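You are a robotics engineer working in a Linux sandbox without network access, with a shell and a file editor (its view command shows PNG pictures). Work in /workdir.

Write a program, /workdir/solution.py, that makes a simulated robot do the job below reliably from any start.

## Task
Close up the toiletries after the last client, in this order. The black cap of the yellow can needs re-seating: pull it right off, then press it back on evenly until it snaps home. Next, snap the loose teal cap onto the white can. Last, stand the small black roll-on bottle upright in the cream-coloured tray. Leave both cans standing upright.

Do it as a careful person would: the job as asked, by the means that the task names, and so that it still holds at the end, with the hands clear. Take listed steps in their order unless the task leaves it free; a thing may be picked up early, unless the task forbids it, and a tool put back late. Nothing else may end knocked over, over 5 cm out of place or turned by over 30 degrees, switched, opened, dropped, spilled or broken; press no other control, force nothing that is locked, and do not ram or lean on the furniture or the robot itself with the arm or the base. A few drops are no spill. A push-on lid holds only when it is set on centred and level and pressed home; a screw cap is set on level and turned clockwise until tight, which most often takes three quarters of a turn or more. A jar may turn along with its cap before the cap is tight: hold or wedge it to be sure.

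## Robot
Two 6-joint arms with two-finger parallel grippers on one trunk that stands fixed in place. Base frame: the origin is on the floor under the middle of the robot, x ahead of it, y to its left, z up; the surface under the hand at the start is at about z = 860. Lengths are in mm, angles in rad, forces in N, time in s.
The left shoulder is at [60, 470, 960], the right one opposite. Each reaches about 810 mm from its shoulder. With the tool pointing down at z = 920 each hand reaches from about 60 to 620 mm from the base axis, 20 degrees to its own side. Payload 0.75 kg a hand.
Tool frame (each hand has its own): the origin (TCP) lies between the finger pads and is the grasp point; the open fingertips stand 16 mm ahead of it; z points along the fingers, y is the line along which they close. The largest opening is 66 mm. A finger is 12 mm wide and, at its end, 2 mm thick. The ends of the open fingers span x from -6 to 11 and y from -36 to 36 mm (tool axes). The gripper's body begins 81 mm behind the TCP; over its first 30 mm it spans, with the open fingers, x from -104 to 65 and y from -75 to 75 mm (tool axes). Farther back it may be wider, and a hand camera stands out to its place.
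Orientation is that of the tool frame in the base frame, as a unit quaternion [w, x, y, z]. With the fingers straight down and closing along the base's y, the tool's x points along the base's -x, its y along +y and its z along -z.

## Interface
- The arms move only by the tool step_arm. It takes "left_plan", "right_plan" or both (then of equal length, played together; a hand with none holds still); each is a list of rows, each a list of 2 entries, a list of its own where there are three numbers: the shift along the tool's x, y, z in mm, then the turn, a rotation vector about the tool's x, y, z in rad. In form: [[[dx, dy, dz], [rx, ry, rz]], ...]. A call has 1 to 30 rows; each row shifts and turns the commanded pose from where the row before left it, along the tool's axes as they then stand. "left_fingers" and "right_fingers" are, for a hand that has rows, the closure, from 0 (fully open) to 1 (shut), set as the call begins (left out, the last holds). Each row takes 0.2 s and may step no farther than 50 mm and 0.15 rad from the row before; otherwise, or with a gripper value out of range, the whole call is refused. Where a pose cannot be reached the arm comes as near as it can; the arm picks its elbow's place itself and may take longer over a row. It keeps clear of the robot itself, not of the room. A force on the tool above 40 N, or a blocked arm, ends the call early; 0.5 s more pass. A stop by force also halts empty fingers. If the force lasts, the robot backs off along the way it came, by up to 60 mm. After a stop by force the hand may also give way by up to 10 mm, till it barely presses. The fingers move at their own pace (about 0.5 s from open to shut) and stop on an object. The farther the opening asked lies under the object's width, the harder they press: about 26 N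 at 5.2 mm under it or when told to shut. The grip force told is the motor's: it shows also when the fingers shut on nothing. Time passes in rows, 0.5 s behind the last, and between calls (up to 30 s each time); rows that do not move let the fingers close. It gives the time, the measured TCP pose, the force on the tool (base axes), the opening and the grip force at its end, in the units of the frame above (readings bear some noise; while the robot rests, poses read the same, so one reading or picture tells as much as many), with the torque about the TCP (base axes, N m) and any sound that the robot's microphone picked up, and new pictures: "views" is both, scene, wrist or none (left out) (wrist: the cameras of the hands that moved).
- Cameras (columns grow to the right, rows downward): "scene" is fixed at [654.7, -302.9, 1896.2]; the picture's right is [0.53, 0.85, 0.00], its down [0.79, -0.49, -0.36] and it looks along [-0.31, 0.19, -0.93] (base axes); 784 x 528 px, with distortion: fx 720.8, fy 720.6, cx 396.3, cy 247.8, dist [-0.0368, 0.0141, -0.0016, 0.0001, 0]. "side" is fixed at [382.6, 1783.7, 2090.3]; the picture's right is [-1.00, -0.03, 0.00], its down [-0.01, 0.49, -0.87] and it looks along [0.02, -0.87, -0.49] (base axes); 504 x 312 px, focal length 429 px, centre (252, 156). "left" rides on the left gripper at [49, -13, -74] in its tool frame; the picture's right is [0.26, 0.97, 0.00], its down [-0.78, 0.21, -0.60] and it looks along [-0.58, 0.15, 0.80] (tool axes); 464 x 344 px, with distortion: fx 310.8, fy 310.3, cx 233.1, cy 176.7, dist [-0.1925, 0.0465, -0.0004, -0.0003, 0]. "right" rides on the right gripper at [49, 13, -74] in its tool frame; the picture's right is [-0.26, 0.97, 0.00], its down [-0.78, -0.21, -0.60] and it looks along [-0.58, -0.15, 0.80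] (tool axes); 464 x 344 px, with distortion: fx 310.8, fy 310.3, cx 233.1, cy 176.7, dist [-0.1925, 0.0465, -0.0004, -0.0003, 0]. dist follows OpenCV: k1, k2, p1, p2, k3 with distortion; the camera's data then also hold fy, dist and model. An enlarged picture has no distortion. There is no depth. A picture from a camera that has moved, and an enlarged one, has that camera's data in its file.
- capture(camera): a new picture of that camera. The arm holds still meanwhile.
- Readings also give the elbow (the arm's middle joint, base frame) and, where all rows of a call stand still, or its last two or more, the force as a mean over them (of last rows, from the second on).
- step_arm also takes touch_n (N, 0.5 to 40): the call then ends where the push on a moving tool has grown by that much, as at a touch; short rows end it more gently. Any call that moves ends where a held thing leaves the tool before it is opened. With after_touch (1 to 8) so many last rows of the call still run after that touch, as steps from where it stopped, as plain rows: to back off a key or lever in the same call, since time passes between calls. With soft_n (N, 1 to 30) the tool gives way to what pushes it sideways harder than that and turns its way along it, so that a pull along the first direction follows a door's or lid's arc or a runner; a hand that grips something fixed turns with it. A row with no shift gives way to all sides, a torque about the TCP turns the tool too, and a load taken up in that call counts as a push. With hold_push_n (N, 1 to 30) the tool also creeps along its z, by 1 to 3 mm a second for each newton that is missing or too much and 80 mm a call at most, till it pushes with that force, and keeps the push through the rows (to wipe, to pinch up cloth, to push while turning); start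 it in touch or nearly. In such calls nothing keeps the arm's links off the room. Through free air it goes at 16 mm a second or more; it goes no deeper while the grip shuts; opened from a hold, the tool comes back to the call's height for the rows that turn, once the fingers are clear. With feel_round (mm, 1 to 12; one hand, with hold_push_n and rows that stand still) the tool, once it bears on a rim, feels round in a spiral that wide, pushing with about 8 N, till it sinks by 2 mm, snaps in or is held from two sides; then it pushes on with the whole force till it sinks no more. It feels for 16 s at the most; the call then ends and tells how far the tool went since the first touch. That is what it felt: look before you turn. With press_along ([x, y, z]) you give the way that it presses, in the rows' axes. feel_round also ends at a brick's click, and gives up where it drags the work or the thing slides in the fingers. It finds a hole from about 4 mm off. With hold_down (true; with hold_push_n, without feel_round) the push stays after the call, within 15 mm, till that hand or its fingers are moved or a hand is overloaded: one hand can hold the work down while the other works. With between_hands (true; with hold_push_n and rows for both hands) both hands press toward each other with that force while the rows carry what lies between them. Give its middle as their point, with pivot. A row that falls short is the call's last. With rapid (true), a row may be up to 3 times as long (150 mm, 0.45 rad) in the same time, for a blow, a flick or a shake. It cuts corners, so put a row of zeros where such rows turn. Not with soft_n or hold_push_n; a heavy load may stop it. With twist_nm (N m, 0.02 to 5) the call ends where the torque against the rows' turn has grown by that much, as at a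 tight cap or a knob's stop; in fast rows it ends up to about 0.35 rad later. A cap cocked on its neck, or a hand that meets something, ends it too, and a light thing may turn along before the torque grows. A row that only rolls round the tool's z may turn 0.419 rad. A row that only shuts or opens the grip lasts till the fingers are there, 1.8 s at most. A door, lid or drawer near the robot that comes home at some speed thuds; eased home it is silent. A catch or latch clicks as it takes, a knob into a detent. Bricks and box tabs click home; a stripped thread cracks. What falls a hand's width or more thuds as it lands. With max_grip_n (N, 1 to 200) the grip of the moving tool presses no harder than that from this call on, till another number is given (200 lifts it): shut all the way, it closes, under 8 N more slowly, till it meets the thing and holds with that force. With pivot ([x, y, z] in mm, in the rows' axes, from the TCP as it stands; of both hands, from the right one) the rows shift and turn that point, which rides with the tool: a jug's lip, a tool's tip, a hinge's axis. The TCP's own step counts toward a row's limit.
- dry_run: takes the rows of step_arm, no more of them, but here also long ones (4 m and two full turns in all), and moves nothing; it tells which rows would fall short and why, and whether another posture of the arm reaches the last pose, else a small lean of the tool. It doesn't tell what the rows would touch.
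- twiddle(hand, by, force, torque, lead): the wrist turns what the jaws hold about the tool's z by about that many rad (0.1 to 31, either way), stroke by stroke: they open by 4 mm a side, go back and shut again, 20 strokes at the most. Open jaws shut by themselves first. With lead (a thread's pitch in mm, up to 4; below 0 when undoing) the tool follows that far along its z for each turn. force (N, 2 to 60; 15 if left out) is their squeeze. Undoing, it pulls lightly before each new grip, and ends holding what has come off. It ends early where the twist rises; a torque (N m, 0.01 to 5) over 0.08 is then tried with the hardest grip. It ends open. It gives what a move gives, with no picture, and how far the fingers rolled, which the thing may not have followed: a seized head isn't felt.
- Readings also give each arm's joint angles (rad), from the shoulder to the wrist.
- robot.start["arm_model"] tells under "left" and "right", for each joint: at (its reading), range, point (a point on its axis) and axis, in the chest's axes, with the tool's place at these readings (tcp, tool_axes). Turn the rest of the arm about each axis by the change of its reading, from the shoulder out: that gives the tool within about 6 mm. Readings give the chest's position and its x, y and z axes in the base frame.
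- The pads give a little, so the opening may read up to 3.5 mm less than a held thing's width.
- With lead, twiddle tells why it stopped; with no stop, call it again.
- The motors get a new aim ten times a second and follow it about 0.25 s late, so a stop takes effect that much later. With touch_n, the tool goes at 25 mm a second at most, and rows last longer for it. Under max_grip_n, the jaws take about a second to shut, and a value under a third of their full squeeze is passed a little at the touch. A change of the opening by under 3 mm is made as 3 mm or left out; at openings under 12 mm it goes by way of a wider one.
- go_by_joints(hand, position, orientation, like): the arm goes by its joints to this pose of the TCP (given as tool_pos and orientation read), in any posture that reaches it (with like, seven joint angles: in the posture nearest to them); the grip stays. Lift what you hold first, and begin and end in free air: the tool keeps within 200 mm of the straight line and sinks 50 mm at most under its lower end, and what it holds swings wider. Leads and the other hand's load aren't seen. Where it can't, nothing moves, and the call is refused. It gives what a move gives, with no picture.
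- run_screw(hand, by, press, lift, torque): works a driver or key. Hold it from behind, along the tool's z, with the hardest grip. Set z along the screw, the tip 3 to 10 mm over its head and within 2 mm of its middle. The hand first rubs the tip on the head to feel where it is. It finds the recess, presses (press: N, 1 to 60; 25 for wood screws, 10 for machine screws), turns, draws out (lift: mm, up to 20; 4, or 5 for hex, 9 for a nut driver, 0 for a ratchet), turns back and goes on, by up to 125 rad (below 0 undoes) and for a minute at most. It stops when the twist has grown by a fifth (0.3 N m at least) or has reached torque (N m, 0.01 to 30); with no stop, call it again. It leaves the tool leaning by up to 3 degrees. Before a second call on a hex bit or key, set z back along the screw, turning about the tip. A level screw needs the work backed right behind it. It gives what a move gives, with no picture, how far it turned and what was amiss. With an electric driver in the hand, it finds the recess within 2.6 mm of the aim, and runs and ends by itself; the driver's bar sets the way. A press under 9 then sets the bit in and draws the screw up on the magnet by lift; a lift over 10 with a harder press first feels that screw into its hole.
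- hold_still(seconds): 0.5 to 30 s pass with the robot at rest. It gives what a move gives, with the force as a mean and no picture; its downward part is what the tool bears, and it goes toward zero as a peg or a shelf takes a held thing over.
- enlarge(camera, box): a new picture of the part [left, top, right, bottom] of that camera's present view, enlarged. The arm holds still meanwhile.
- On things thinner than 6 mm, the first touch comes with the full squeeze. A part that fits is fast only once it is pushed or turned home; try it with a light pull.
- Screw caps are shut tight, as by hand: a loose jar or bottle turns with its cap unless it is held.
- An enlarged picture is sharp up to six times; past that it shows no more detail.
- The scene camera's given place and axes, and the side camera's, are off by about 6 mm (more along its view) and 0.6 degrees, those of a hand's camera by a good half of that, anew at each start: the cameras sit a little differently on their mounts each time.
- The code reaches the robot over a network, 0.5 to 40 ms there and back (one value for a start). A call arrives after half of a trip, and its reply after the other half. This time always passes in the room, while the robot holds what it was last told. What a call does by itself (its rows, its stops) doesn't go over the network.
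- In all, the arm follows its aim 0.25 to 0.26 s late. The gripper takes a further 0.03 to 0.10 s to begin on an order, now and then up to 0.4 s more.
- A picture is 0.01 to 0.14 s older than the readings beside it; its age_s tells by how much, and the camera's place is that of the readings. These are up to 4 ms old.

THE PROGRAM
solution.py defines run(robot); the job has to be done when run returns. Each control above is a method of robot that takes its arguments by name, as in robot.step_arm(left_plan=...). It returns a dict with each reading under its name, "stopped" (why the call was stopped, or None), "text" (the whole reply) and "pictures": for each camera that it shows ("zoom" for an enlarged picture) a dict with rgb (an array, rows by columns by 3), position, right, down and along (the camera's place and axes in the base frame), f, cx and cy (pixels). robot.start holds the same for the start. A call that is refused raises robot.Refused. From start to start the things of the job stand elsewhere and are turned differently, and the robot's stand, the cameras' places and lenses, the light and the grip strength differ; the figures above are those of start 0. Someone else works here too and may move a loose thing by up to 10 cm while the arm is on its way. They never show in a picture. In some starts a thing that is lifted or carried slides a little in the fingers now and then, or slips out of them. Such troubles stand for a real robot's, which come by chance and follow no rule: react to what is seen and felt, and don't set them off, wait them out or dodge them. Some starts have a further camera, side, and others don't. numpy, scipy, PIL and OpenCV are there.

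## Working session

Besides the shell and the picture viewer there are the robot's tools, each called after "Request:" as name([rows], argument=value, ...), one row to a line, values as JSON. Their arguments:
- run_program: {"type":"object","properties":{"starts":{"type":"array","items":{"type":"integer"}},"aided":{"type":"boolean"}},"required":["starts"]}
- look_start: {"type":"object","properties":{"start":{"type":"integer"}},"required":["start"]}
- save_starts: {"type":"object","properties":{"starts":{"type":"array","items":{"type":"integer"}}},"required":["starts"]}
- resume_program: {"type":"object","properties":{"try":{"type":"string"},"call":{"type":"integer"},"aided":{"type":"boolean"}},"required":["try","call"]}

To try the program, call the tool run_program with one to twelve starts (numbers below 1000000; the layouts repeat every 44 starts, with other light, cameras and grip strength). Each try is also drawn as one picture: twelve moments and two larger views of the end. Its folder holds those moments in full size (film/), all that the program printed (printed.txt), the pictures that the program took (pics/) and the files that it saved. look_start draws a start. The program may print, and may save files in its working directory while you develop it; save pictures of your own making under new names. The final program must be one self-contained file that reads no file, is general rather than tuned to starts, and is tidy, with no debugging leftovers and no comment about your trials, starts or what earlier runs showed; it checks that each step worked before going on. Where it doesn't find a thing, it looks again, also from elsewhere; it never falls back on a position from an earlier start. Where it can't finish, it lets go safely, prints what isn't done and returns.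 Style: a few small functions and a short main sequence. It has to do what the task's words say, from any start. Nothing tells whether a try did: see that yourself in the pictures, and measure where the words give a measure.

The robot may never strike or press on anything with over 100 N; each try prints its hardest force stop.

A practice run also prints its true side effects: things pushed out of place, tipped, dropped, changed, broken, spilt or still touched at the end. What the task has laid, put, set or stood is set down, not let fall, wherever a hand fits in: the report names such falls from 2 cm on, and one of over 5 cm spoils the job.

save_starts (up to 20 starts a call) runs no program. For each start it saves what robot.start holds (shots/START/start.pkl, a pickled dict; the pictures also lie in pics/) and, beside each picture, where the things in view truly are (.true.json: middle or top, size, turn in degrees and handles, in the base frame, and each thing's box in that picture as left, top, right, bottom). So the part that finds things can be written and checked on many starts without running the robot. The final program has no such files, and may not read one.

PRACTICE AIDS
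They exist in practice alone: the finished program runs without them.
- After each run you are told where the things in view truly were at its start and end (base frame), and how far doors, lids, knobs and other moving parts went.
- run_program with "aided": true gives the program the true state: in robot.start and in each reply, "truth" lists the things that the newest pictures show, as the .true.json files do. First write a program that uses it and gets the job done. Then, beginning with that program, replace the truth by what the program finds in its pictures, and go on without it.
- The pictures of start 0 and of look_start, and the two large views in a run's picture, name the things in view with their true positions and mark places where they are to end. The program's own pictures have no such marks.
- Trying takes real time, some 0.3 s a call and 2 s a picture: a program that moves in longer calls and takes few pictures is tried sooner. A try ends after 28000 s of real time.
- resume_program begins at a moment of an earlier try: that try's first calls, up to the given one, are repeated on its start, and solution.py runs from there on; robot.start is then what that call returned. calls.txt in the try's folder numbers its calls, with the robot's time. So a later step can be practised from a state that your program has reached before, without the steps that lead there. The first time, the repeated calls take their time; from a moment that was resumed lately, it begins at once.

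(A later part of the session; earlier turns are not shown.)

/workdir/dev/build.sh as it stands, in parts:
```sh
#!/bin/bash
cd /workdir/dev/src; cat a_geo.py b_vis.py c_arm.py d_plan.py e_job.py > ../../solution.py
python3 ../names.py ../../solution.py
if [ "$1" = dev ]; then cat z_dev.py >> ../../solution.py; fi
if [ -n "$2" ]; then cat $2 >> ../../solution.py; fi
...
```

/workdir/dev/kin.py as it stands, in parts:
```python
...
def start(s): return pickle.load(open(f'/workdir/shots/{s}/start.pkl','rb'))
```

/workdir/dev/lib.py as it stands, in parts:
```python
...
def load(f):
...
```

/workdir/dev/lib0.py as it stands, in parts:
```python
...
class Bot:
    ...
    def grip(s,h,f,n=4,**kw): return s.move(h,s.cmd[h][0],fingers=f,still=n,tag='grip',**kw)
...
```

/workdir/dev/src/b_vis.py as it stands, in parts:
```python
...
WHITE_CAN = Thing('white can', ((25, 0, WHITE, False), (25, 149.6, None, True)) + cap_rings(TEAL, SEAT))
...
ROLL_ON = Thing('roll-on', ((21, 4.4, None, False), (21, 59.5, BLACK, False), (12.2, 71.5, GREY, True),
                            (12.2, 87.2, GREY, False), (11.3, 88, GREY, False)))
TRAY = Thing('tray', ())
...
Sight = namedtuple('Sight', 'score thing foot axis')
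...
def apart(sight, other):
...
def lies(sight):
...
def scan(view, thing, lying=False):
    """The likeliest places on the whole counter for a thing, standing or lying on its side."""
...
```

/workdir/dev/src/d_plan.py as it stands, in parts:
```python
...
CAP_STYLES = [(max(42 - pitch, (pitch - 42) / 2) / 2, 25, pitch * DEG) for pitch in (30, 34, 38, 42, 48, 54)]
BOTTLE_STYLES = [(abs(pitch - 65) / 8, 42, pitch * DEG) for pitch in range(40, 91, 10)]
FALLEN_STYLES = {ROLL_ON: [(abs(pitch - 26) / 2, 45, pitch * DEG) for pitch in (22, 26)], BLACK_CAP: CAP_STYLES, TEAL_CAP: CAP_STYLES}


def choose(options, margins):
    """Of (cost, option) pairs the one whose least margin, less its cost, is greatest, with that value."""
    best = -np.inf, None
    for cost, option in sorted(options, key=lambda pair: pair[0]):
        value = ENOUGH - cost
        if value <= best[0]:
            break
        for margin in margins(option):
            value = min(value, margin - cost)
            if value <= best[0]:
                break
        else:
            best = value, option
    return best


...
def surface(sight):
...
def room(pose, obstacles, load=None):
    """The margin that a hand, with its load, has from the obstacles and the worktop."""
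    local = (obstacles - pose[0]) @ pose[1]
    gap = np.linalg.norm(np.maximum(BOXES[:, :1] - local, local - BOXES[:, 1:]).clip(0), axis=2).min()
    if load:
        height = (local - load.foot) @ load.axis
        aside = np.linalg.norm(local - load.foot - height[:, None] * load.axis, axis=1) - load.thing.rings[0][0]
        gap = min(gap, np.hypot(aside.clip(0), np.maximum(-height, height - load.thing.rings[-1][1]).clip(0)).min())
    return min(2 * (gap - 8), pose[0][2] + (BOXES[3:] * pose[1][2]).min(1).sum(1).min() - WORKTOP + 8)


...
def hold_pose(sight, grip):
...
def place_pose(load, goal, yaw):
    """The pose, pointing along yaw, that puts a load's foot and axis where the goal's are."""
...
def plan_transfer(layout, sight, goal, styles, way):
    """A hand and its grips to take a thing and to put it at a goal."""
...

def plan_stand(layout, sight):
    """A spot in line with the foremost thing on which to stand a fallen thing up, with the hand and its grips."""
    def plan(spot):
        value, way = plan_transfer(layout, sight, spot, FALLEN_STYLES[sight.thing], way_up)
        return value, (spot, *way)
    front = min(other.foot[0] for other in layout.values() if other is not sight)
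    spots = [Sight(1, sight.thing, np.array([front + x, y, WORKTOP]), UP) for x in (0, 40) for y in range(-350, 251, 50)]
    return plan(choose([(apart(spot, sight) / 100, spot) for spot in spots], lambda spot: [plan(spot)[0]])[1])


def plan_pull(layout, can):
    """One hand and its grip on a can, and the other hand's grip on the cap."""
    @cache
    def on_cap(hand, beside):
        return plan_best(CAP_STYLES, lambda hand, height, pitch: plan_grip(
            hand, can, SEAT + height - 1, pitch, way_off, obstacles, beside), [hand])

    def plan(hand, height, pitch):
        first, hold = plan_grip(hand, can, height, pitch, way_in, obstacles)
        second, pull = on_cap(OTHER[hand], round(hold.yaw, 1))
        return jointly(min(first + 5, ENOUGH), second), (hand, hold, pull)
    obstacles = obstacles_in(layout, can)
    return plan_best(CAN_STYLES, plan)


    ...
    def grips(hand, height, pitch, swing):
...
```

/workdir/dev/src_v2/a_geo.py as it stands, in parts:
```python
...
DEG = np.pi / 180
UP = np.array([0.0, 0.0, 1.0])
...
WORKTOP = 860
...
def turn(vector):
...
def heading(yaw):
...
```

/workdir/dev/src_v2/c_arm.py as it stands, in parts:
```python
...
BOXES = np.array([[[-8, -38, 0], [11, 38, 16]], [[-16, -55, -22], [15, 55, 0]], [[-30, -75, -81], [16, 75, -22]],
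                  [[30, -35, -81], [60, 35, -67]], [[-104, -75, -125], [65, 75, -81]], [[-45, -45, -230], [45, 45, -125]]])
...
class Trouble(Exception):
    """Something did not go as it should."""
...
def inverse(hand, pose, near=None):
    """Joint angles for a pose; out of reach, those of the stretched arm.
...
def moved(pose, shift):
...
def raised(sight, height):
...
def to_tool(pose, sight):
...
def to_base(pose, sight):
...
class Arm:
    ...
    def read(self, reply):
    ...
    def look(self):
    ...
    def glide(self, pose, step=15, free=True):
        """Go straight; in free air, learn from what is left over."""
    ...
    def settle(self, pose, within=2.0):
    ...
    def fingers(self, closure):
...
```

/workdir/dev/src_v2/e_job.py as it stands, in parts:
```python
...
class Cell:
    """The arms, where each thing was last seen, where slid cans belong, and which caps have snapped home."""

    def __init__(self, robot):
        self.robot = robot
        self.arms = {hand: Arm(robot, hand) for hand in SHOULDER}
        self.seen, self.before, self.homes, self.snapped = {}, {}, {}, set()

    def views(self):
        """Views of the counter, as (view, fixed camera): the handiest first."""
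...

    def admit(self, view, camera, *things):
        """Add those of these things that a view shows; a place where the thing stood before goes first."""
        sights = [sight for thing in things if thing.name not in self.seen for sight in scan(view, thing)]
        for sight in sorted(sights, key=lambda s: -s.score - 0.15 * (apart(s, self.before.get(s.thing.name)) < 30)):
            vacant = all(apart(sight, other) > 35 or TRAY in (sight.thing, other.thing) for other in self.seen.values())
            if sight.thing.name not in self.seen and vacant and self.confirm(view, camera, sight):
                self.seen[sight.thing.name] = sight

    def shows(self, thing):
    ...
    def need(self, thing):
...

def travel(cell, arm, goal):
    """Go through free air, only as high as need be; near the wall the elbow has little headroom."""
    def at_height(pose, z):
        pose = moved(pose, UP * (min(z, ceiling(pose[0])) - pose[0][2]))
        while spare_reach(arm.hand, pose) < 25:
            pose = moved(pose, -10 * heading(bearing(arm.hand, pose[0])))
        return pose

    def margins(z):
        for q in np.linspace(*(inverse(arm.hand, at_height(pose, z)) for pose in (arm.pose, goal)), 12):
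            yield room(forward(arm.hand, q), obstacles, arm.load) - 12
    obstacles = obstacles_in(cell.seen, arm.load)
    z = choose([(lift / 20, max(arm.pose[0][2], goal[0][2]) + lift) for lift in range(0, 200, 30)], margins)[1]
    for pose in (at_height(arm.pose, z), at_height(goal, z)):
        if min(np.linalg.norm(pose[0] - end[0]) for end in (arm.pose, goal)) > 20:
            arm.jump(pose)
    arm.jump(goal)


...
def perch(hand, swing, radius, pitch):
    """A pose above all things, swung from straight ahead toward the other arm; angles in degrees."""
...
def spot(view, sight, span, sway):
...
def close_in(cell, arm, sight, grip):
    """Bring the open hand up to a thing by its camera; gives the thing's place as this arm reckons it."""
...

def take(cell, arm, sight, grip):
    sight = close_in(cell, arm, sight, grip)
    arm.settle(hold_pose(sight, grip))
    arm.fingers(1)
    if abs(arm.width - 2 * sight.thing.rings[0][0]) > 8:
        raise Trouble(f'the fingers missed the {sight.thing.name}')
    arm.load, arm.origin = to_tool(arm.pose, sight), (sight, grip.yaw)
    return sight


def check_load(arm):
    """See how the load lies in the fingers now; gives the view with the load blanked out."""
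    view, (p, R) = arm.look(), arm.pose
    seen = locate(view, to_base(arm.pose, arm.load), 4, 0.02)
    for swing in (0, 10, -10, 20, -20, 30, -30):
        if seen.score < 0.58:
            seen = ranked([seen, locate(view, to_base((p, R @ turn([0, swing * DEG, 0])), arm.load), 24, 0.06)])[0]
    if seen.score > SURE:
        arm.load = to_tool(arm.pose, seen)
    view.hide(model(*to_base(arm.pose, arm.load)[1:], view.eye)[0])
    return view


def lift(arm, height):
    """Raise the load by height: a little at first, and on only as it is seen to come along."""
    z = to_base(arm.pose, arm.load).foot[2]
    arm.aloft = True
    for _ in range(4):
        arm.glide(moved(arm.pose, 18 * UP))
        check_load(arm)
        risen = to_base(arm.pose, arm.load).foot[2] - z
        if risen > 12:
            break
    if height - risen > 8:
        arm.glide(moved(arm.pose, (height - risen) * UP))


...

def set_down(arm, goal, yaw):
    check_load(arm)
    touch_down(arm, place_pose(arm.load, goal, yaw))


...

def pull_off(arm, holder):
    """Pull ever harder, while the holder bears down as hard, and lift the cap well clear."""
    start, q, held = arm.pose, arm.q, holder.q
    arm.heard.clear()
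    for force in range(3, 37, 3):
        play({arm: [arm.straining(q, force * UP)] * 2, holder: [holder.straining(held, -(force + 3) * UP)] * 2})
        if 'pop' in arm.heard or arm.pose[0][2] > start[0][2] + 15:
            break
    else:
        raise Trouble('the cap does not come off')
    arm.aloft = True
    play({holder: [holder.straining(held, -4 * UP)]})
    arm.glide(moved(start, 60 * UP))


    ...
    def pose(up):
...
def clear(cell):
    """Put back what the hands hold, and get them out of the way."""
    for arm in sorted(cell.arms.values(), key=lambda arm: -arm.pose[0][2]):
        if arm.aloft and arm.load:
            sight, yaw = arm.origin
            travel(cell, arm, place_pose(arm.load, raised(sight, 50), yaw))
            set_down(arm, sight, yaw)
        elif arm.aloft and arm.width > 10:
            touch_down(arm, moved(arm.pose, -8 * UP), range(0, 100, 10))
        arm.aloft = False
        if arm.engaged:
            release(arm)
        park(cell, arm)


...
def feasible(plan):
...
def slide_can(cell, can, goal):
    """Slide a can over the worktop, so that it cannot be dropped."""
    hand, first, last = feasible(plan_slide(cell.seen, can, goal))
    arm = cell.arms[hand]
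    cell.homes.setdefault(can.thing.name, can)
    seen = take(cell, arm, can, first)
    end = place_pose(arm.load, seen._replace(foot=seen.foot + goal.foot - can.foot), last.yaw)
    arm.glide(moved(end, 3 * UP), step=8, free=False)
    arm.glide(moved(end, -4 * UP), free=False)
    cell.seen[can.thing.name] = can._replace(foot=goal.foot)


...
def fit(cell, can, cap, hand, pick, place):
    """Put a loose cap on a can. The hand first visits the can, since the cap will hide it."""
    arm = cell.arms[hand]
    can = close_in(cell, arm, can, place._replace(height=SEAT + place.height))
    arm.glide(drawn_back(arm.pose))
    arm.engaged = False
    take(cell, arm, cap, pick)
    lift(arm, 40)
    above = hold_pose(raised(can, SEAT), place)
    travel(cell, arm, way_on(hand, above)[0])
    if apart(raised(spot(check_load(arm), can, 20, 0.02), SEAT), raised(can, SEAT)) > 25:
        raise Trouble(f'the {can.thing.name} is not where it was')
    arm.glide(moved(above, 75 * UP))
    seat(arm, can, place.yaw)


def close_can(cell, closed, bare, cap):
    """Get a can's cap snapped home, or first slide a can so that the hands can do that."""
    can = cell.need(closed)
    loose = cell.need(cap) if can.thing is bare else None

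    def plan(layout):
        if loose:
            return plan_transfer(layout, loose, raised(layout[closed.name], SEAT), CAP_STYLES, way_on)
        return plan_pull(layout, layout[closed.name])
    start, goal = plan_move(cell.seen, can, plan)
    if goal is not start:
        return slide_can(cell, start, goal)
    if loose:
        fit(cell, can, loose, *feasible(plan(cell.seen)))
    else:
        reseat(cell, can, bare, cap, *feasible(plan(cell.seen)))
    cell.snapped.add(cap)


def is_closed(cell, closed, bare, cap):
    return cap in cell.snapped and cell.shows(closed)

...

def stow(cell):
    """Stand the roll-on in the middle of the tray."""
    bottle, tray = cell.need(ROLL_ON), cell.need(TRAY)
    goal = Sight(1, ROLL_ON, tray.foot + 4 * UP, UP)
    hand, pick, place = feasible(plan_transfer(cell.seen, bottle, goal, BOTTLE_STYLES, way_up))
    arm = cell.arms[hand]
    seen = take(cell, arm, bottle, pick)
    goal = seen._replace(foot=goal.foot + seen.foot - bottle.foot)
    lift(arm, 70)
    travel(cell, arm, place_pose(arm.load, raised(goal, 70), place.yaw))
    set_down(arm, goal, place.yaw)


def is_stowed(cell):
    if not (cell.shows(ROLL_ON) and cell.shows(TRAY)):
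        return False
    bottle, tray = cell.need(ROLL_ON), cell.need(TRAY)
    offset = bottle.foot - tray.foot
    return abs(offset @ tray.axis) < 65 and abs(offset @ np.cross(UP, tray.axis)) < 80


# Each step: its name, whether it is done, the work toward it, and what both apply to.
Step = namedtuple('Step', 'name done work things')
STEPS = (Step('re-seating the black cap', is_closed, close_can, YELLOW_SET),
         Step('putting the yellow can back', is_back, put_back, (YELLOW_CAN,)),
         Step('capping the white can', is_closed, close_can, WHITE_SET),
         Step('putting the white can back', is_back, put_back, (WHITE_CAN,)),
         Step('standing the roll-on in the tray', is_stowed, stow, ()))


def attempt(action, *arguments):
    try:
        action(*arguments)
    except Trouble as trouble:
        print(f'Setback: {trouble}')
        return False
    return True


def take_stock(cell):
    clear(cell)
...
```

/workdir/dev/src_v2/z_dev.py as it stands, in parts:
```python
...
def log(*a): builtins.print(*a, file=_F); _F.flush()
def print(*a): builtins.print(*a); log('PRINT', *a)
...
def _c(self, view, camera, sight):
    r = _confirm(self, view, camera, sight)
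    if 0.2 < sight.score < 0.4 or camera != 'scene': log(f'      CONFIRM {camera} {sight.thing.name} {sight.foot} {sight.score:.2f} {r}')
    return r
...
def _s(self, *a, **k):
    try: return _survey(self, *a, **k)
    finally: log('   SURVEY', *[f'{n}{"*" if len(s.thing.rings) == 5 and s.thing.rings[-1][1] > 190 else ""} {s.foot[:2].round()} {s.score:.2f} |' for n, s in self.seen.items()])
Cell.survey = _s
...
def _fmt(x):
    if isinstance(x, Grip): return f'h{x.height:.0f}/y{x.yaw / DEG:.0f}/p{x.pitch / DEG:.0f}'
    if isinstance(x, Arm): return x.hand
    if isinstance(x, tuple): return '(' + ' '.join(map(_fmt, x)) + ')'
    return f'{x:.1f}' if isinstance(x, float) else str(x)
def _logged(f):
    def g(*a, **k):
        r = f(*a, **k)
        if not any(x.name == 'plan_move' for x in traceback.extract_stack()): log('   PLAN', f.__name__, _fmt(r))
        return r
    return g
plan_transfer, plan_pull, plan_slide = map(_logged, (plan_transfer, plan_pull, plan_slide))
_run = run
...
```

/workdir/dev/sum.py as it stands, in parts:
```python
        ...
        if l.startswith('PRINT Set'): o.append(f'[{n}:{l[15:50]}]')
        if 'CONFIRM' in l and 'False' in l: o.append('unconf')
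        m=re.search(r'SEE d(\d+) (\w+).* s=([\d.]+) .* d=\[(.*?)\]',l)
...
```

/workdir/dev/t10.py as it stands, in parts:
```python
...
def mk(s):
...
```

```bash
cd /workdir; cat > dev/t21.py <<'E'
exec(open('/workdir/dev/t10.py').read())
rng=np.random.default_rng(0); vals=[]
for s in range(0,44):
    L=mk(s).seen; L['white can']=L['white can']._replace(thing=WHITE_CAN); del L['teal cap']
    tray=L['tray']; home=L['roll-on'].foot
    for k in range(2):
        ax=heading(rng.uniform(0,2*np.pi))
        mid=tray.foot+rng.uniform(-40,40)*tray.axis+rng.uniform(-50,50)*np.cross(UP,tray.axis)+25*UP if k else home+21*UP+np.r_[rng.normal(0,20,2),0]
        l={**L,'roll-on':Sight(1,ROLL_ON,mid-44*ax,ax)}
        t=time.time(); v,(spot,hand,pick,place)=plan_stand(l,l['roll-on']); vals.append(v)
        if v<8 or s<3: print(s,k,round(v),mid[:2],'yaw',round(pick.yaw/DEG),hand,spot.foot[:2],round(place.pitch/DEG),round(place.yaw/DEG),f'{time.time()-t:.1f}s')
print(np.percentile(vals,[0,5,10,25,50]))
E
python3 dev/t21.py | head -50
```

```text
0 0 25 [ 462. -347.] yaw -131 right [ 435. -350.] 26 38 0.7s
0 1 25 [ 349. -141.] yaw 6 right [ 395. -350.] 26 40 0.7s
1 0 25 [ 380. -348.] yaw -142 right [ 386. -350.] 26 40 0.8s
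1 1 5 [ 400. -160.] yaw -23 right [ 346. -350.] 26 3 0.8s
2 0 -30 [ 258. -537.] yaw -51 right [ 496. -350.] 26 15 0.7s
2 1 -16 [ 467. -327.] yaw 63 right [ 496. -350.] 26 15 0.7s
3 1 -26 [ 506. -218.] yaw 45 right [ 475. -350.] 22 46 0.8s
4 0 -17 [ 353. -559.] yaw -138 right [384.   0.] 26 35 0.7s
8 1 5 [ 549. -299.] yaw 86 right [418. 200.] 22 52 0.8s
10 0 -13 [ 239. -324.] yaw 146 right [ 554. -150.] 26 73 0.8s
10 1 -18 [ 495. -303.] yaw -151 right [ 554. -150.] 26 73 0.8s
11 1 -18 [ 396. -203.] yaw 38 right [388.   0.] 26 25 0.6s
12 0 -2 [ 309. -456.] yaw 159 right [ 581. -200.] 22 -13 0.5s
12 1 -48 [ 580. -395.] yaw -2 right [ 581. -200.] 22 -13 0.5s
13 0 -10 [ 356. -313.] yaw -87 right [512. -50.] 26 23 0.5s
13 1 -10 [ 535. -265.] yaw -77 right [512. -50.] 26 23 0.6s
14 0 -18 [ 349. -547.] yaw -104 right [406. -50.] 26 11 0.6s
17 0 5 [ 501. -389.] yaw 96 right [596.  50.] 22 24 0.5s
17 1 -177 [ 666. -205.] yaw -25 right [596.  50.] 22 24 0.5s
18 1 -84 [ 589. -275.] yaw 6 right [497. 100.] 22 33 0.8s
20 0 2 [ 426. -406.] yaw -12 right [ 676. -350.] 26 61 0.7s
20 1 -164 [ 675. -216.] yaw 87 right [ 676. -350.] 22 61 0.7s
23 0 -6 [ 345. -358.] yaw -161 right [435.   0.] 26 21 0.6s
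23 1 5 [ 432. -189.] yaw 52 right [435.   0.] 26 21 0.6s
27 0 -17 [ 312. -512.] yaw -81 right [418.  50.] 26 35 0.8s
28 1 5 [ 470. -289.] yaw 66 right [451. 150.] 22 48 0.7s
29 0 -17 [ 338. -475.] yaw -120 right [443.  50.] 26 34 0.5s
30 0 -10 [ 309. -458.] yaw 51 right [ 516. -300.] 26 30 0.5s
30 1 -25 [ 512. -244.] yaw 60 right [ 516. -300.] 26 30 0.5s
31 0 6 [ 467. -346.] yaw -158 right [450.  50.] 26 33 0.7s
33 1 -28 [ 462. -136.] yaw 70 right [ 462. -350.] 22 17 0.6s
37 0 -23 [ 402. -452.] yaw 179 right [ 588. -350.] 26 13 0.8s
37 1 -43 [ 596. -227.] yaw 114 right [ 628. -250.] 26 21 0.6s
38 1 -10 [ 497. -246.] yaw -152 right [ 450. -350.] 26 57 0.6s
39 0 -11 [ 394. -381.] yaw 176 right [ 555. -100.] 26 87 0.5s
39 1 -54 [ 557. -264.] yaw -13 right [ 555. -250.] 22 24 0.5s
40 0 -18 [ 366. -551.] yaw -67 right [387.   0.] 26 35 0.6s
43 1 -10 [ 552. -205.] yaw 150 right [533.  50.] 26 28 0.6s
[-177.  -46.  -25.  -10.   20.]
```

```bash
cd /workdir; cat > /tmp/sub.py <<'E'
def sub(f,a,b,n=1):
    s=open('/workdir/dev/src/'+f).read(); assert s.count(a)>=1,(f,a); open('/workdir/dev/src/'+f,'w').write(s.replace(a,b) if n==0 else s.replace(a,b,n))
def block(f,start,end,new):
    s=open('/workdir/dev/src/'+f).read(); i=s.index(start); j=s.index(end,i+1) if end else len(s); open('/workdir/dev/src/'+f,'w').write(s[:i]+new+s[j:])
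E
cp /tmp/sub.py dev/sub.py; cat > /tmp/p.py <<'E'
exec(open('/workdir/dev/sub.py').read())
block('d_plan.py','FALLEN_STYLES =','\n\n\ndef choose','')
sub('d_plan.py','range(40, 91, 10)]\n\n\n\n','range(40, 91, 10)]\n\n\n')
block('d_plan.py','def plan_stand','def plan_pull','''def plan_righting(layout, sight):
    """Where to stand a fallen thing up, or failing that to lay it more handily, with the hand and its grips."""
    def plan(spot):
        value, way = plan_transfer(layout, sight, spot, styles, way_up)
        return value, (spot, *way)
    styles = [(0, sight.thing.rings[-1][1] / 2, pitch * DEG) for pitch in range(34, -41, -8)]
    front = min(surface(other)[:, 0].min() for other in layout.values())
    feet = [np.array([front + x, y, WORKTOP]) for x in (35, 75) for y in range(-350, 251, 50)]
    standing = [(0, sight._replace(foot=foot, axis=UP)) for foot in feet]
    lying = [(20, sight._replace(foot=foot + sight.thing.rings[0][0] * UP, axis=heading(np.pi / 2))) for foot in feet]
    return plan(choose([(cost + apart(spot, sight) / 100, spot) for cost, spot in standing + lying], lambda spot: [plan(spot)[0]])[1])


''')
E
python3 /tmp/p.py; sed -i 's/plan_stand/plan_righting/; s/spot.foot\[:2\],/spot.foot,/; s/if v<8 or s<3/if v<8 or spot.axis[2]<.5/' dev/t21.py; python3 dev/t21.py | head -50
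```

```text
1 1 30 [ 400. -160.] yaw -23 right [259.   0. 881.] -6 90 4.9s
2 0 25 [ 258. -537.] yaw -51 right [ 249. -350.  881.] -38 90 5.0s
3 1 -1 [ 506. -218.] yaw 45 right [ 425. -350.  860.] 10 18 5.3s
4 0 30 [ 353. -559.] yaw -138 right [345. -50. 881.] -38 90 4.9s
11 1 30 [ 396. -203.] yaw 38 right [ 374. -100.  881.] -6 90 4.9s
12 1 15 [ 580. -395.] yaw -2 right [ 550. -250.  881.] -22 90 4.9s
14 0 25 [ 349. -547.] yaw -104 right [352.  50. 881.] -30 90 6.9s
16 0 30 [ 303. -473.] yaw -40 right [ 265. -150.  881.] 10 90 5.0s
17 1 -30 [ 666. -205.] yaw -25 right [ 615. -200.  881.] -38 90 4.5s
18 1 -21 [ 589. -275.] yaw 6 right [506. 150. 860.] 2 54 4.9s
19 1 30 [ 382. -228.] yaw 24 right [ 316. -150.  881.] -6 90 4.8s
20 1 -67 [ 675. -216.] yaw 87 right [ 602. -250.  881.] -38 90 4.3s
23 0 3 [ 345. -358.] yaw -161 right [374.   0. 860.] 34 36 5.4s
27 0 30 [ 312. -512.] yaw -81 right [ 320. -150.  881.] -6 90 4.7s
29 0 30 [ 338. -475.] yaw -120 right [ 342. -150.  881.] 2 90 4.6s
30 1 5 [ 512. -244.] yaw 60 right [459. -50. 860.] 18 46 5.1s
33 1 30 [ 462. -136.] yaw 70 right [ 380. -350.  881.] -38 90 4.8s
37 1 -30 [ 596. -227.] yaw 114 right [553. -50. 860.] 34 20 4.9s
38 1 -7 [ 497. -246.] yaw -152 right [ 455. -350.  860.] 34 67 4.9s
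39 1 -12 [ 557. -264.] yaw -13 right [493. -50. 860.] 10 24 4.8s
40 0 30 [ 366. -551.] yaw -67 right [326. -50. 881.] -38 90 5.0s
43 1 -9 [ 552. -205.] yaw 150 right [535.  50. 860.] 34 38 4.6s
[-67. -11.   5.  24.  27.]
```

```bash
cd /workdir; cat > /tmp/p.py <<'E'
exec(open('/workdir/dev/sub.py').read())
sub('d_plan.py',"    return min(2 * (gap - 8), pose[0][2] + (BOXES[3:] * pose[1][2]).min(1).sum(1).min() - WORKTOP + 8)",
 "    return 2 * min(gap - 8, pose[0][2] + (BOXES[3:] * pose[1][2]).min(1).sum(1).min() - WORKTOP)")
f='e_job.py'
sub(f,'''    """The arms, where each thing was last seen, where slid cans belong, and which caps have snapped home."""''',
'''    """The arms, where each thing was last seen, where slid cans belong, and what was lifted and put down well."""''')
sub(f,"        self.seen, self.before, self.homes, self.snapped = {}, {}, {}, set()","        self.seen, self.before, self.homes, self.lifted, self.placed = {}, {}, {}, set(), set()")
sub(f,"        sights = [sight for thing in things if thing.name not in self.seen for sight in scan(view, thing)]\n",
"        sights = [sight for thing in things if thing.name not in self.seen for sight in self.search(view, thing)]\n")
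sub(f,"    def admit(self",'''    def search(self, view, thing):
        """Likely places for a thing; one that has been lifted may have fallen over."""
        sights = scan(view, thing)
        if thing in self.lifted and not (thing in self.placed and sights[0].score > 0.4):
            sights += scan(view, thing, lying=True)
        return sights

    def admit(self''')
sub(f,'''def travel(cell, arm, goal):
    """Go through free air, only as high as need be; near the wall the elbow has little headroom."""
''','''def travel(cell, arm, goal):
    """Go through free air. A wrist that has to flip stretches the arm, so it does that away from the other arm."""
    if inverse(arm.hand, goal)[4] * arm.q[4] < 0:
        cross(cell, arm, perch(arm.hand, 45, 300, 90))
    cross(cell, arm, goal)


def cross(cell, arm, goal):
    """Go up, over and down, only as high as need be; near the wall the elbow has little headroom."""
''')
block(f,'def take(','def check_load','''def grasp(arm, sight, grip):
    arm.fingers(1)
    if abs(arm.width - 2 * sight.thing.rings[0][0]) > 8:
        raise Trouble(f'the fingers missed the {sight.thing.name}')
    arm.load, arm.origin = to_tool(arm.pose, sight), (sight, grip.yaw)


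def take(cell, arm, sight, grip):
    sight = close_in(cell, arm, sight, grip)
    arm.settle(hold_pose(sight, grip))
    grasp(arm, sight, grip)
    return sight


def take_lying(cell, arm, sight, grip):
    """Take a lying thing from above. In the tray the hand comes down aslant, so that a finger rolls it off the wall."""
    def above(up):
        return moved(hold_pose(sight, grip._replace(yaw=np.arctan2(*sight.axis[1::-1]))), up * UP + roll * (1 - up / 80))
    side, tray = np.cross(UP, sight.axis), cell.need(TRAY)
    middle = raised(sight, grip.height)
    roll = side * np.clip(0.55 * (tray.foot - middle.foot) @ side, -32, 32) * inside(middle, tray)
    travel(cell, arm, above(100))
    sight, arm.engaged = spot(arm.look(), sight, 45, 0.12), True
    arm.glide(above(55))
    sight = spot(arm.look(), sight, 12, 0.02)
    arm.settle(above(45))
    arm.glide(above(4), step=5, free=False)
    grasp(arm, sight._replace(foot=sight.foot + roll), grip)
    return sight


''')
sub(f,'''def lift(arm, height):
    """Raise the load by height: a little at first, and on only as it is seen to come along."""
    z = to_base(arm.pose, arm.load).foot[2]
    arm.aloft = True
''','''def lift(cell, arm, height):
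    """Raise the load by height: a little at first, and on only as it is seen to come along."""
    z = to_base(arm.pose, arm.load).foot[2]
    cell.lifted.add(arm.load.thing)
    cell.placed.discard(arm.load.thing)
    arm.aloft = True
''')
sub(f,'''def set_down(arm, goal, yaw):
    check_load(arm)
''','''def set_down(cell, arm, goal, yaw):
    """Carry the load to over a goal, and lower it there."""
    travel(cell, arm, moved(place_pose(arm.load, goal, yaw), 70 * UP))
    check_load(arm)
''')
sub(f,'''            sight, yaw = arm.origin
            travel(cell, arm, place_pose(arm.load, raised(sight, 50), yaw))
            set_down(arm, sight, yaw)
''','''            set_down(cell, arm, *arm.origin)
''')
sub(f,'"""Slide a can over the worktop, so that it cannot be dropped."""','"""Slide a can over the worktop to a goal."""')
sub(f,"    pull_off(arm, holder)\n","    cell.lifted.add(cap)\n    pull_off(arm, holder)\n")
sub(f,"lift(arm, 40)","lift(cell, arm, 40)")
sub(f,"cell.snapped.add(cap)","cell.placed.add(cap)")
sub(f,"cap in cell.snapped","cap in cell.placed")
block(f,'def stow(','# Each step','''def stow(cell):
    """Stand the roll-on in the middle of the tray."""
    bottle, tray = cell.need(ROLL_ON), cell.need(TRAY)
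    if lies(bottle):
        raise Trouble('the roll-on lies on its side')
    goal = Sight(1, ROLL_ON, tray.foot + 4 * UP, UP)
    hand, pick, place = feasible(plan_transfer(cell.seen, bottle, goal, BOTTLE_STYLES, way_up))
    arm = cell.arms[hand]
    seen = take(cell, arm, bottle, pick)
    lift(cell, arm, 70)
    set_down(cell, arm, seen._replace(foot=goal.foot + seen.foot - bottle.foot), place.yaw)
    cell.placed.add(ROLL_ON)


def inside(sight, tray):
    offset = sight.foot - tray.foot
    return abs(offset @ tray.axis) < 75 and abs(offset @ np.cross(UP, tray.axis)) < 90


def is_stowed(cell):
    if not (ROLL_ON in cell.placed and cell.shows(ROLL_ON) and cell.shows(TRAY)):
        return False
    return inside(cell.need(ROLL_ON), cell.need(TRAY)) and not lies(cell.need(ROLL_ON))


def stand_up(cell):
    """Stand what has fallen over on its foot again."""
    fallen = next(filter(lies, cell.seen.values()))
    goal, hand, pick, place = feasible(plan_righting(cell.seen, fallen))
    arm = cell.arms[hand]
    seen = take_lying(cell, arm, fallen, pick)
    lift(cell, arm, 70)
    set_down(cell, arm, goal._replace(foot=goal.foot + seen.foot - fallen.foot), place.yaw)


def all_stand(cell):
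    return not any(map(lies, cell.seen.values()))


''')
sub(f,"STEPS = (Step('re-seating","STEPS = (Step('standing up what fell over', all_stand, stand_up, ()),\n         Step('re-seating")
sub('z_dev.py','plan_transfer, plan_pull, plan_slide = map(_logged, (plan_transfer, plan_pull, plan_slide))','plan_transfer, plan_pull, plan_slide, plan_righting = map(_logged, (plan_transfer, plan_pull, plan_slide, plan_righting))')
sub('z_dev.py',"x.name == 'plan_move'","x.name in ('plan_move', 'plan_righting')")
sub('z_dev.py',"    if isinstance(x, Arm): return x.hand\n","    if isinstance(x, Arm): return x.hand\n    if isinstance(x, Sight): return f'{x.foot.round()}{x.axis}'\n")
sub('z_dev.py',"{s.foot[:2].round()} {s.score:.2f} |","{s.foot[:2].round()}{\" LIES %.0f\" % (np.arctan2(*s.axis[1::-1]) / DEG) if lies(s) else \"\"} {s.score:.2f} |")
sub('z_dev.py',"if 0.2 < sight.score < 0.4 or camera != 'scene':","if r and sight.score < 0.4 or camera == 'scene' and 0.2 < sight.score < 0.4:")
E
python3 /tmp/p.py; sed -i "s/if 'CONFIRM' in l and 'False' in l: o.append('unconf')/if 'CONFIRM' in l and 'False' in l and 'unconf' not in o: o.append('unconf')/" dev/sum.py
cat > dev/src/x4.py <<'E'

# drop the roll-on in or by the tray, then let the main loop recover
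_main = _run
def _run(robot):
    global STEPS, Cell
    cell = Cell(robot); take_stock(cell)
    rng = np.random.default_rng(int(abs(robot.start['left_tool_pos'][0] * 10 + cell.seen['tray'].foot[0])))
    bottle, tray = cell.need(ROLL_ON), cell.need(TRAY)
    goal = Sight(1, ROLL_ON, tray.foot + 4 * UP, UP)
    hand, pick, place = feasible(plan_transfer(cell.seen, bottle, goal, BOTTLE_STYLES, way_up))
    arm = cell.arms[hand]; seen = take(cell, arm, bottle, pick); lift(cell, arm, 75)
    t = rng.choice([0.1, 0.9, 1.0]); foot = seen.foot + t * (goal.foot - bottle.foot) + np.r_[rng.normal(0, 12, 2), 75]
    p, R = place_pose(arm.load, seen._replace(foot=foot), pick.yaw + t * (place.yaw - pick.yaw))
    travel(cell, arm, (p, R))
    arm.glide((p, turn(heading(rng.uniform(0, 6.28)) * 0.55) @ R))
    arm.load = None; arm.aloft = False; arm.fingers(0); arm.engaged = False
    arm.glide(moved(arm.pose, 50 * UP))
    log('DROPPED', t)
    STEPS = STEPS[0], STEPS[-1]
    Cell = lambda robot: cell
    _main(robot)
E
dev/build.sh dev x4.py
```

```text
undefined: [] unused: []
1293 /workdir/solution.py
```

Request:
run_program(starts=[0,1,4,8,11,24], aided=true)

```text
start 0: the program ran to its end; ended at 205 s after 117 calls; force stops 2, the hardest at 50 N; side effects: none; picture: runs/025_start0/film.png
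truly, at the start (base frame, mm): mousse can middle [574.0, -105.0, 950.0], turned 141.0 degrees; dry shampoo can middle [540.0, 73.0, 950.0], turned -65.0 degrees; roll on bottle middle [465.0, -360.0, 904.0], turned 82.0 degrees; sorting tray top [395.0, -156.0, 864.0], turned 103.0 degrees; bath sponge middle [400.0, -450.0, 876.0]; dry shampoo cap middle [390.0, 230.0, 884.0], turned -90.0 degrees; sorting tray middle [395.0, -156.0, 882.0], turned 103.0 degrees; mousse cap middle [574.0, -105.0, 1035.0], turned 141.0 degrees; glass cloth middle [652.0, -482.0, 863.0], its own corners [[534.0, -376.0, 863.0], [544.0, -593.0, 863.0], [763.0, -584.0, 863.0], [754.0, -367.0, 863.0]], 100% lying open; rechargeable battery middle [630.0, 88.0, 885.0], turned -90.0 degrees
truly, at the end (base frame, mm): mousse can middle [574.0, -105.0, 950.0], turned 141.0 degrees; dry shampoo can middle [540.0, 73.0, 950.0], turned -65.0 degrees; roll on bottle middle [392.0, -131.0, 908.0], turned 82.0 degrees; sorting tray top [383.0, -125.0, 864.0], turned 89.0 degrees; dry shampoo cap middle [390.0, 230.0, 884.0], turned -90.0 degrees; sorting tray middle [383.0, -125.0, 882.0], turned 89.0 degrees
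truly, parts that move: water flosser switch turns from 0 (shut) to 20 (open) degrees: -0 at the start, -0 to -0 on the way, -0 at the end; battery charger switch turns from 0 (shut) to 20 (open) degrees: 0 at the start, 0 to 0 on the way, 0 at the end
Setback: stopped in row 3 (right hand): the force on the tool passed its limit at 50 N (the readings are from after the stop); the commanded pose is now the measured one
Setback: a pose was out of reach
Setback: stopped (right hand): the arm was blocked (upper arm on something outside); the commanded pose is now the measured one
Setback: stopped (right hand): the force on the tool passed its limit at 40 N (the readings are from after the stop); the commanded pose is now the measured one
All done

start 1: the program ran to its end; ended at 107 s after 69 calls; force stops 0; side effects: roll on was dropped, not set down; roll on bottle was let fall 7 cm into its place; picture: runs/025_start1/film.png
truly, at the start (base frame, mm): mousse can middle [563.0, -109.0, 950.0], turned 6.0 degrees; dry shampoo can middle [412.0, 149.0, 950.0], turned -72.0 degrees; roll on bottle middle [361.0, -334.0, 904.0], turned -107.0 degrees; sorting tray top [346.0, -145.0, 864.0], turned 47.0 degrees; bath sponge middle [400.0, -450.0, 876.0]; dry shampoo cap middle [390.0, 230.0, 884.0], turned -90.0 degrees; sorting tray middle [346.0, -145.0, 882.0], turned 47.0 degrees; mousse cap middle [563.0, -109.0, 1035.0], turned 6.0 degrees; glass cloth middle [652.0, -482.0, 863.0], its own corners [[534.0, -376.0, 863.0], [544.0, -593.0, 863.0], [763.0, -584.0, 863.0], [754.0, -367.0, 863.0]], 100% lying open; rechargeable battery middle [630.0, 88.0, 885.0], turned -90.0 degrees
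truly, at the end (base frame, mm): mousse can middle [563.0, -109.0, 950.0], turned 6.0 degrees; dry shampoo can middle [412.0, 149.0, 950.0], turned -72.0 degrees; roll on bottle middle [355.0, -142.0, 908.0], turned -32.0 degrees; sorting tray top [347.0, -146.0, 864.0], turned 47.0 degrees; sorting tray middle [347.0, -146.0, 882.0], turned 47.0 degrees; dry shampoo cap middle [390.0, 230.0, 884.0], turned -90.0 degrees
truly, parts that move: lipstick drawer slides from 0 (shut) to 400 (open) mm: 0 at the start, 0 to 0 on the way, 0 at the end; water flosser switch turns from 0 (shut) to 20 (open) degrees: -0 at the start, -0 to -0 on the way, -0 at the end
All done

start 4: the program ran to its end; ended at 151 s after 90 calls; force stops 0; side effects: none; picture: runs/025_start4/film.png
truly, at the start (base frame, mm): mousse can middle [476.0, 21.0, 950.0], turned 56.0 degrees; dry shampoo can middle [575.0, 84.0, 950.0], turned 6.0 degrees; roll on bottle middle [351.0, -544.0, 904.0], turned 45.0 degrees; sorting tray top [384.0, -277.0, 864.0], turned -103.0 degrees; mousse cap middle [476.0, 21.0, 1035.0], turned 56.0 degrees; sorting tray middle [384.0, -277.0, 882.0], turned -103.0 degrees; dry shampoo cap middle [440.0, 180.0, 884.0], turned -90.0 degrees; bath sponge middle [450.0, -500.0, 876.0]
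truly, at the end (base frame, mm): mousse can middle [476.0, 21.0, 950.0], turned 56.0 degrees; dry shampoo can middle [575.0, 84.0, 950.0], turned 6.0 degrees; roll on bottle middle [384.0, -279.0, 908.0], turned -73.0 degrees; sorting tray top [385.0, -277.0, 864.0], turned -103.0 degrees; sorting tray middle [385.0, -277.0, 882.0], turned -103.0 degrees
truly, parts that move: lipstick drawer slides from 0 (shut) to 400 (open) mm: 0 at the start, 0 to 0 on the way, 0 at the end; water flosser switch turns from 0 (shut) to 20 (open) degrees: -0 at the start, -0 to -0 on the way, -0 at the end
Setback: the roll-on is not where it was
All done

start 8: the program ran to its end; ended at 213 s after 37 calls; force stops 0; side effects: roll on tipped; roll on was dropped, not set down; roll on bottle was let fall 9 cm into its place; picture: runs/025_start8/film.png
truly, at the start (base frame, mm): mousse can middle [418.0, -55.0, 950.0], turned 1.0 degrees; dry shampoo can middle [464.0, 66.0, 950.0], turned 111.0 degrees; roll on bottle middle [319.0, -400.0, 904.0], turned -126.0 degrees; sorting tray top [497.0, -287.0, 864.0], turned 43.0 degrees; mousse cap middle [418.0, -55.0, 1035.0], turned 1.0 degrees; dry shampoo cap middle [390.0, 130.0, 884.0], turned -90.0 degrees; sorting tray middle [497.0, -287.0, 882.0], turned 43.0 degrees; wax tin middle [620.0, 150.0, 895.0], turned -90.0 degrees; rechargeable battery middle [630.0, -12.0, 885.0], turned -90.0 degrees; rechargeable battery middle [630.0, -76.0, 885.0], turned -90.0 degrees
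truly, at the end (base frame, mm): mousse can middle [418.0, -55.0, 950.0], turned 1.0 degrees; dry shampoo can middle [464.0, 66.0, 950.0], turned 111.0 degrees; roll on bottle middle [480.0, -224.0, 885.0], turned 175.0 degrees; sorting tray top [497.0, -287.0, 864.0], turned 43.0 degrees; mousse cap middle [418.0, -55.0, 1035.0], turned 1.0 degrees; dry shampoo cap middle [390.0, 130.0, 884.0], turned -90.0 degrees
truly, parts that move: lipstick drawer slides from 0 (shut) to 400 (open) mm: 0 at the start, 0 to 0 on the way, 0 at the end; water flosser switch turns from 0 (shut) to 20 (open) degrees: -0 at the start, -0 to -0 on the way, -0 at the end; battery charger switch turns from 0 (shut) to 20 (open) degrees: 0 at the start, 0 to 0 on the way, 0 at the end
Setback: there is no safe way to reach in
Setback: there is no safe way to reach in
Setback: there is no safe way to reach in
Setback: there is no safe way to reach in
Setback: there is no safe way to reach in
Setback: there is no safe way to reach in
Setback: there is no safe way to reach in
Setback: the roll-on lies on its side
Setback: the roll-on lies on its side
Setback: the roll-on lies on its side
Setback: the roll-on lies on its side
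Setback: the roll-on lies on its side
Setback: the roll-on lies on its side
Setback: the roll-on lies on its side
Not done: standing up what fell over, standing the roll-on in the tray

start 11: the program ran to its end; ended at 115 s after 69 calls; force stops 0; side effects: roll on was dropped, not set down; roll on bottle was let fall 6 cm into its place; picture: runs/025_start11/film.png
truly, at the start (base frame, mm): mousse can middle [500.0, -81.0, 950.0], turned -142.0 degrees; dry shampoo can middle [534.0, 94.0, 950.0], turned 127.0 degrees; roll on bottle middle [320.0, -416.0, 904.0], turned -122.0 degrees; sorting tray top [388.0, -246.0, 864.0], turned 3.0 degrees; bath sponge middle [400.0, -450.0, 876.0]; sorting tray middle [388.0, -246.0, 882.0], turned 3.0 degrees; dry shampoo cap middle [390.0, 230.0, 884.0], turned -90.0 degrees; mousse cap middle [500.0, -81.0, 1035.0], turned -142.0 degrees; glass cloth middle [652.0, -482.0, 863.0], its own corners [[534.0, -376.0, 863.0], [544.0, -593.0, 863.0], [763.0, -584.0, 863.0], [754.0, -367.0, 863.0]], 100% lying open; rechargeable battery middle [630.0, 88.0, 885.0], turned -90.0 degrees
truly, at the end (base frame, mm): mousse can middle [500.0, -81.0, 950.0], turned -142.0 degrees; dry shampoo can middle [534.0, 94.0, 950.0], turned 127.0 degrees; roll on bottle middle [393.0, -246.0, 908.0], turned -125.0 degrees; sorting tray top [388.0, -246.0, 864.0], turned 3.0 degrees; dry shampoo cap middle [390.0, 230.0, 884.0], turned -90.0 degrees; sorting tray middle [388.0, -246.0, 882.0], turned 3.0 degrees
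truly, parts that move: water flosser switch turns from 0 (shut) to 20 (open) degrees: -0 at the start, -0 to -0 on the way, -0 at the end
All done

start 24: the program ran to its end; ended at 129 s after 77 calls; force stops 0; side effects: none; picture: runs/025_start24/film.png
truly, at the start (base frame, mm): mousse can middle [460.0, -141.0, 950.0], turned -13.0 degrees; dry shampoo can middle [573.0, 56.0, 950.0], turned 2.0 degrees; roll on bottle middle [316.0, -445.0, 904.0], turned 68.0 degrees; sorting tray top [464.0, -287.0, 864.0], turned -86.0 degrees; mousse cap middle [460.0, -141.0, 1035.0], turned -13.0 degrees; sorting tray middle [464.0, -287.0, 882.0], turned -86.0 degrees; dry shampoo cap middle [440.0, 180.0, 884.0], turned -90.0 degrees; bath sponge middle [450.0, -500.0, 876.0]; teal gel nail stand middle [630.0, 400.0, 873.0], turned -90.0 degrees
truly, at the end (base frame, mm): mousse can middle [460.0, -141.0, 950.0], turned -13.0 degrees; dry shampoo can middle [573.0, 56.0, 950.0], turned 2.0 degrees; roll on bottle middle [469.0, -290.0, 908.0], turned 142.0 degrees; sorting tray top [464.0, -287.0, 864.0], turned -86.0 degrees; mousse cap middle [460.0, -141.0, 1035.0], turned -13.0 degrees
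truly, parts that move: lipstick drawer slides from 0 (shut) to 400 (open) mm: 0 at the start, 0 to 0 on the way, 0 at the end; water flosser switch turns from 0 (shut) to 20 (open) degrees: -0 at the start, -0 to -0 on the way, -0 at the end
All done
```

```bash
cd /workdir; dev/lg 025_start11 20 70 | grep -v CONFIRM | cut -c1-170 | sed 's/q5=[-0-9.]* //'
```

```text
 20 jump t=28 r [392.5 -266.1 1145.5] F=[-19 -9 -14] w=65.9 e=[9 5.8 -4.5]
 21 jump t=30 r [60.4 -182.7 1148.6] F=[1 12 10] w=65.9 e=[0.4 2.3 -1.4]
 TRUE Ro(420,-263,z855,t90)
 SURVEY yellow can* [505 -85] 0.64 | white can [539 92] 0.52 | tray [391 -249] 0.44 | roll-on [380 -275] LIES 10 0.48 | teal cap [394 226] 0.62 |
 PLAN plan_righting (26.7 ([341 0 860][0 0 1] right h44/y10/p26 h44/y39/p26))
 23 jump t=49 r [415 -272.9 1133.7] F=[-21 -9 -15] w=65.9 e=[34.6 21.6 -14.9]
 24 jump t=50 r [425.7 -269.9 977.6] F=[2 0 6] w=65.9 e=[1.4 0.6 -3.4]
 SEE d04 roll-on s=0.64 top=[434.4 -260 887.6] d=[-8.1 4 6.6] tilt=[54.4 17.9]
 26 glide t=52 r [416.8 -261.5 936.1] F=[18 9 0] w=65.9 e=[1.2 0.4 -5.7] r=0.4
 SEE d05 roll-on s=0.61 top=[435.5 -259.1 888] d=[1.1 0.9 0.4] tilt=[54.2 18.3]
 28 glide t=53 r [416.7 -260 931.4] F=[5 2 5] w=65.9 e=[0.2 -0.5 -0.8] r=0.3
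 29 glide t=56 r [415.7 -252.3 892.5] F=[3 1 5] w=65.9 e=[0.3 0.5 1.3] r=0.3
 30 grasp.fingers t=58 r [414.6 -251.8 890.7] F=[3 0 5] w=39.2
 31 glide t=58 r [414.3 -252 907.6] F=[-0 -2 -10] w=39.2 e=[-0.3 -0.2 -1.1] r=0.9
 TRUE Ro(414,-249,z871,t91)
 SEE d06 roll-on s=0.61 top=[433.3 -245.3 900.4] d=[0.4 1 -4.2] tilt=[53.9 19.4]
 33 glide t=60 r [413.3 -252 963.4] F=[-2 -1 -8] w=39.2 e=[-1 0 -0.2] r=0.4
 34 jump t=61 r [419.5 -246.9 1087.2] F=[-5 -4 -10] w=39.2 e=[14.7 10.4 -10]
 35 jump t=64 r [329.8 -8 1095.7] F=[4 16 1] w=39.2 e=[-0.8 1 -1.5]
 36 jump t=65 r [329.6 -8.6 972] F=[-0 2 5] w=39.2 e=[-1 0.4 -5.2]
 TRUE Ro(335,0,z926,t8)
 SEE d07 roll-on s=0.53 top=[339.5 -0 989] d=[3.8 3.8 -2.9] tilt=[0.3 0.3]
 SEE d08 roll-on s=0.64 top=[345 2.6 993.7] d=[9.4 6.4 1.7] tilt=[4.8 2.5]
 38 glide t=67 r [322.5 -15 906.9] F=[2 3 4] w=39.2 e=[-0.4 -0.6 -5] r=0.8
 39 glide t=68 r [323.4 -13.5 904.5] F=[-0 -2 12] w=39.2 e=[0.5 0.9 6.6] r=0.9
 40 touch_down.relax t=69 r [323.2 -13.3 904.4] F=[-0 -1 -2] w=39.2
 41 release.relax t=70 r [323.2 -13.3 904.4] F=[-2 -5 -2] w=39.2
 42 release.fingers t=71 r [322.6 -13.2 903] F=[-2 -2 -1] w=65.9
 43 glide t=73 r [271.9 -55.3 926.8] F=[3 11 -9] w=65.9 e=[0.3 -0.7 -0.5] r=0.3
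 44 jump t=78 r [271.3 -56.8 1150.7] F=[0 1 -8] w=65.9 e=[-0.6 -1.5 0.7]
 45 jump t=82 r [59.6 -183.8 1148.6] F=[0 2 -7] w=65.9 e=[-0.4 1.2 -1.4]
 TRUE Ro(327,-4,z860,t0)
 SURVEY yellow can* [505 -85] 0.64 | tray [394 -252] 0.58 | white can [539 92] 0.53 | roll-on [332 -7] 0.52 | teal cap [394 226] 0.62 |
 PLAN plan_transfer (29.4 (right h42/y60/p70 h42/y33/p70))
 47 jump t=92 r [287.1 -84.1 1146.3] F=[-9 -13 -10] w=65.9 e=[0.8 0.6 -2.3]
 48 jump t=94 r [288.4 -85.1 930] F=[2 2 6] w=65.9 e=[2.1 -0.4 -2]
 SEE d09 roll-on s=0.63 top=[323.8 -6 915.3] d=[-8.1 1.1 -7.7] tilt=[-0.2 3.6]
 50 glide t=97 r [300.7 -47.8 903.6] F=[-7 -14 -1] w=65.9 e=[-0.5 -1.6 -2.7] r=0.2
 SEE d10 roll-on s=0.59 top=[325.9 -3.9 917.6] d=[2.1 2.2 2.3] tilt=[-0.1 3.6]
 52 glide t=98 r [319.1 -14.6 897.1] F=[-8 -14 -2] w=65.9 e=[-0.8 0.9 -1.5] r=0.2
 SEE d11 roll-on s=0.55 top=[328.6 -3.7 918.9] d=[2.7 0.2 1.3] tilt=[-0.1 3.6]
 54 glide t=99 r [328.6 -5.3 896.6] F=[-9 -14 -1] w=65.9 e=[-0.1 -0.3 -1.3] r=0.2
 55 grasp.fingers t=101 r [329.1 -4.9 896.5] F=[-7 -12 0] w=39.2
 56 glide t=102 r [329.9 -5 914.4] F=[-1 -0 -9] w=39.2 e=[0.8 -0.1 -0.1] r=0.2
 TRUE Ro(327,-4,z878,t0)
 SEE d12 roll-on s=0.62 top=[329.8 -4 936.8] d=[0.3 -0.2 0] tilt=[-1 2.3]
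 58 glide t=103 r [330 -4.7 966.3] F=[0 0 -10] w=39.2 e=[0.1 0.3 -0.2] r=0.2
 59 jump t=104 r [392.1 -249.1 968.1] F=[11 9 0] w=39.2 e=[1.3 0.8 -2.4]
 TRUE Ro(389,-248,z929,t1)
 SEE d13 roll-on s=0.66 top=[391.9 -247.9 990.8] d=[-0.4 -0.2 0.4] tilt=[-0.5 3.7]
 61 glide t=106 r [391.8 -251 906.4] F=[2 1 5] w=39.2 e=[0.8 -1.3 -1.7] r=0.2
 62 glide t=107 r [394.6 -247.2 902.7] F=[0 -2 19] w=39.2 e=[3.6 2.5 8.6] r=1.7
 63 touch_down.relax t=108 r [394.9 -246.9 902.7] F=[-6 -4 -2] w=39.2
 64 release.relax t=109 r [395 -247 902.8] F=[-6 -4 -2] w=39.2
 65 release.fingers t=110 r [396 -246.3 903.2] F=[2 1 2] w=65.9
 66 glide t=112 r [375.7 -254.5 968] F=[1 -1 -9] w=65.9 e=[-0.5 1.2 -1.7] r=0.3
 67 jump t=113 r [375.9 -254 1149.5] F=[-1 2 -7] w=65.9 e=[0.2 0.5 -0.5]
 68 jump t=115 r [60.2 -183.8 1148.1] F=[1 13 8] w=65.9 e=[0.2 1.2 -1.9]
 TRUE Ro(393,-246,z864,t0)
 SURVEY yellow can* [505 -85] 0.64 | white can [539 92] 0.52 | tray [392 -252] 0.46 | roll-on [398 -249] 0.57 | teal cap [394 226] 0.62 |
PRINT All done
cpu 41
```

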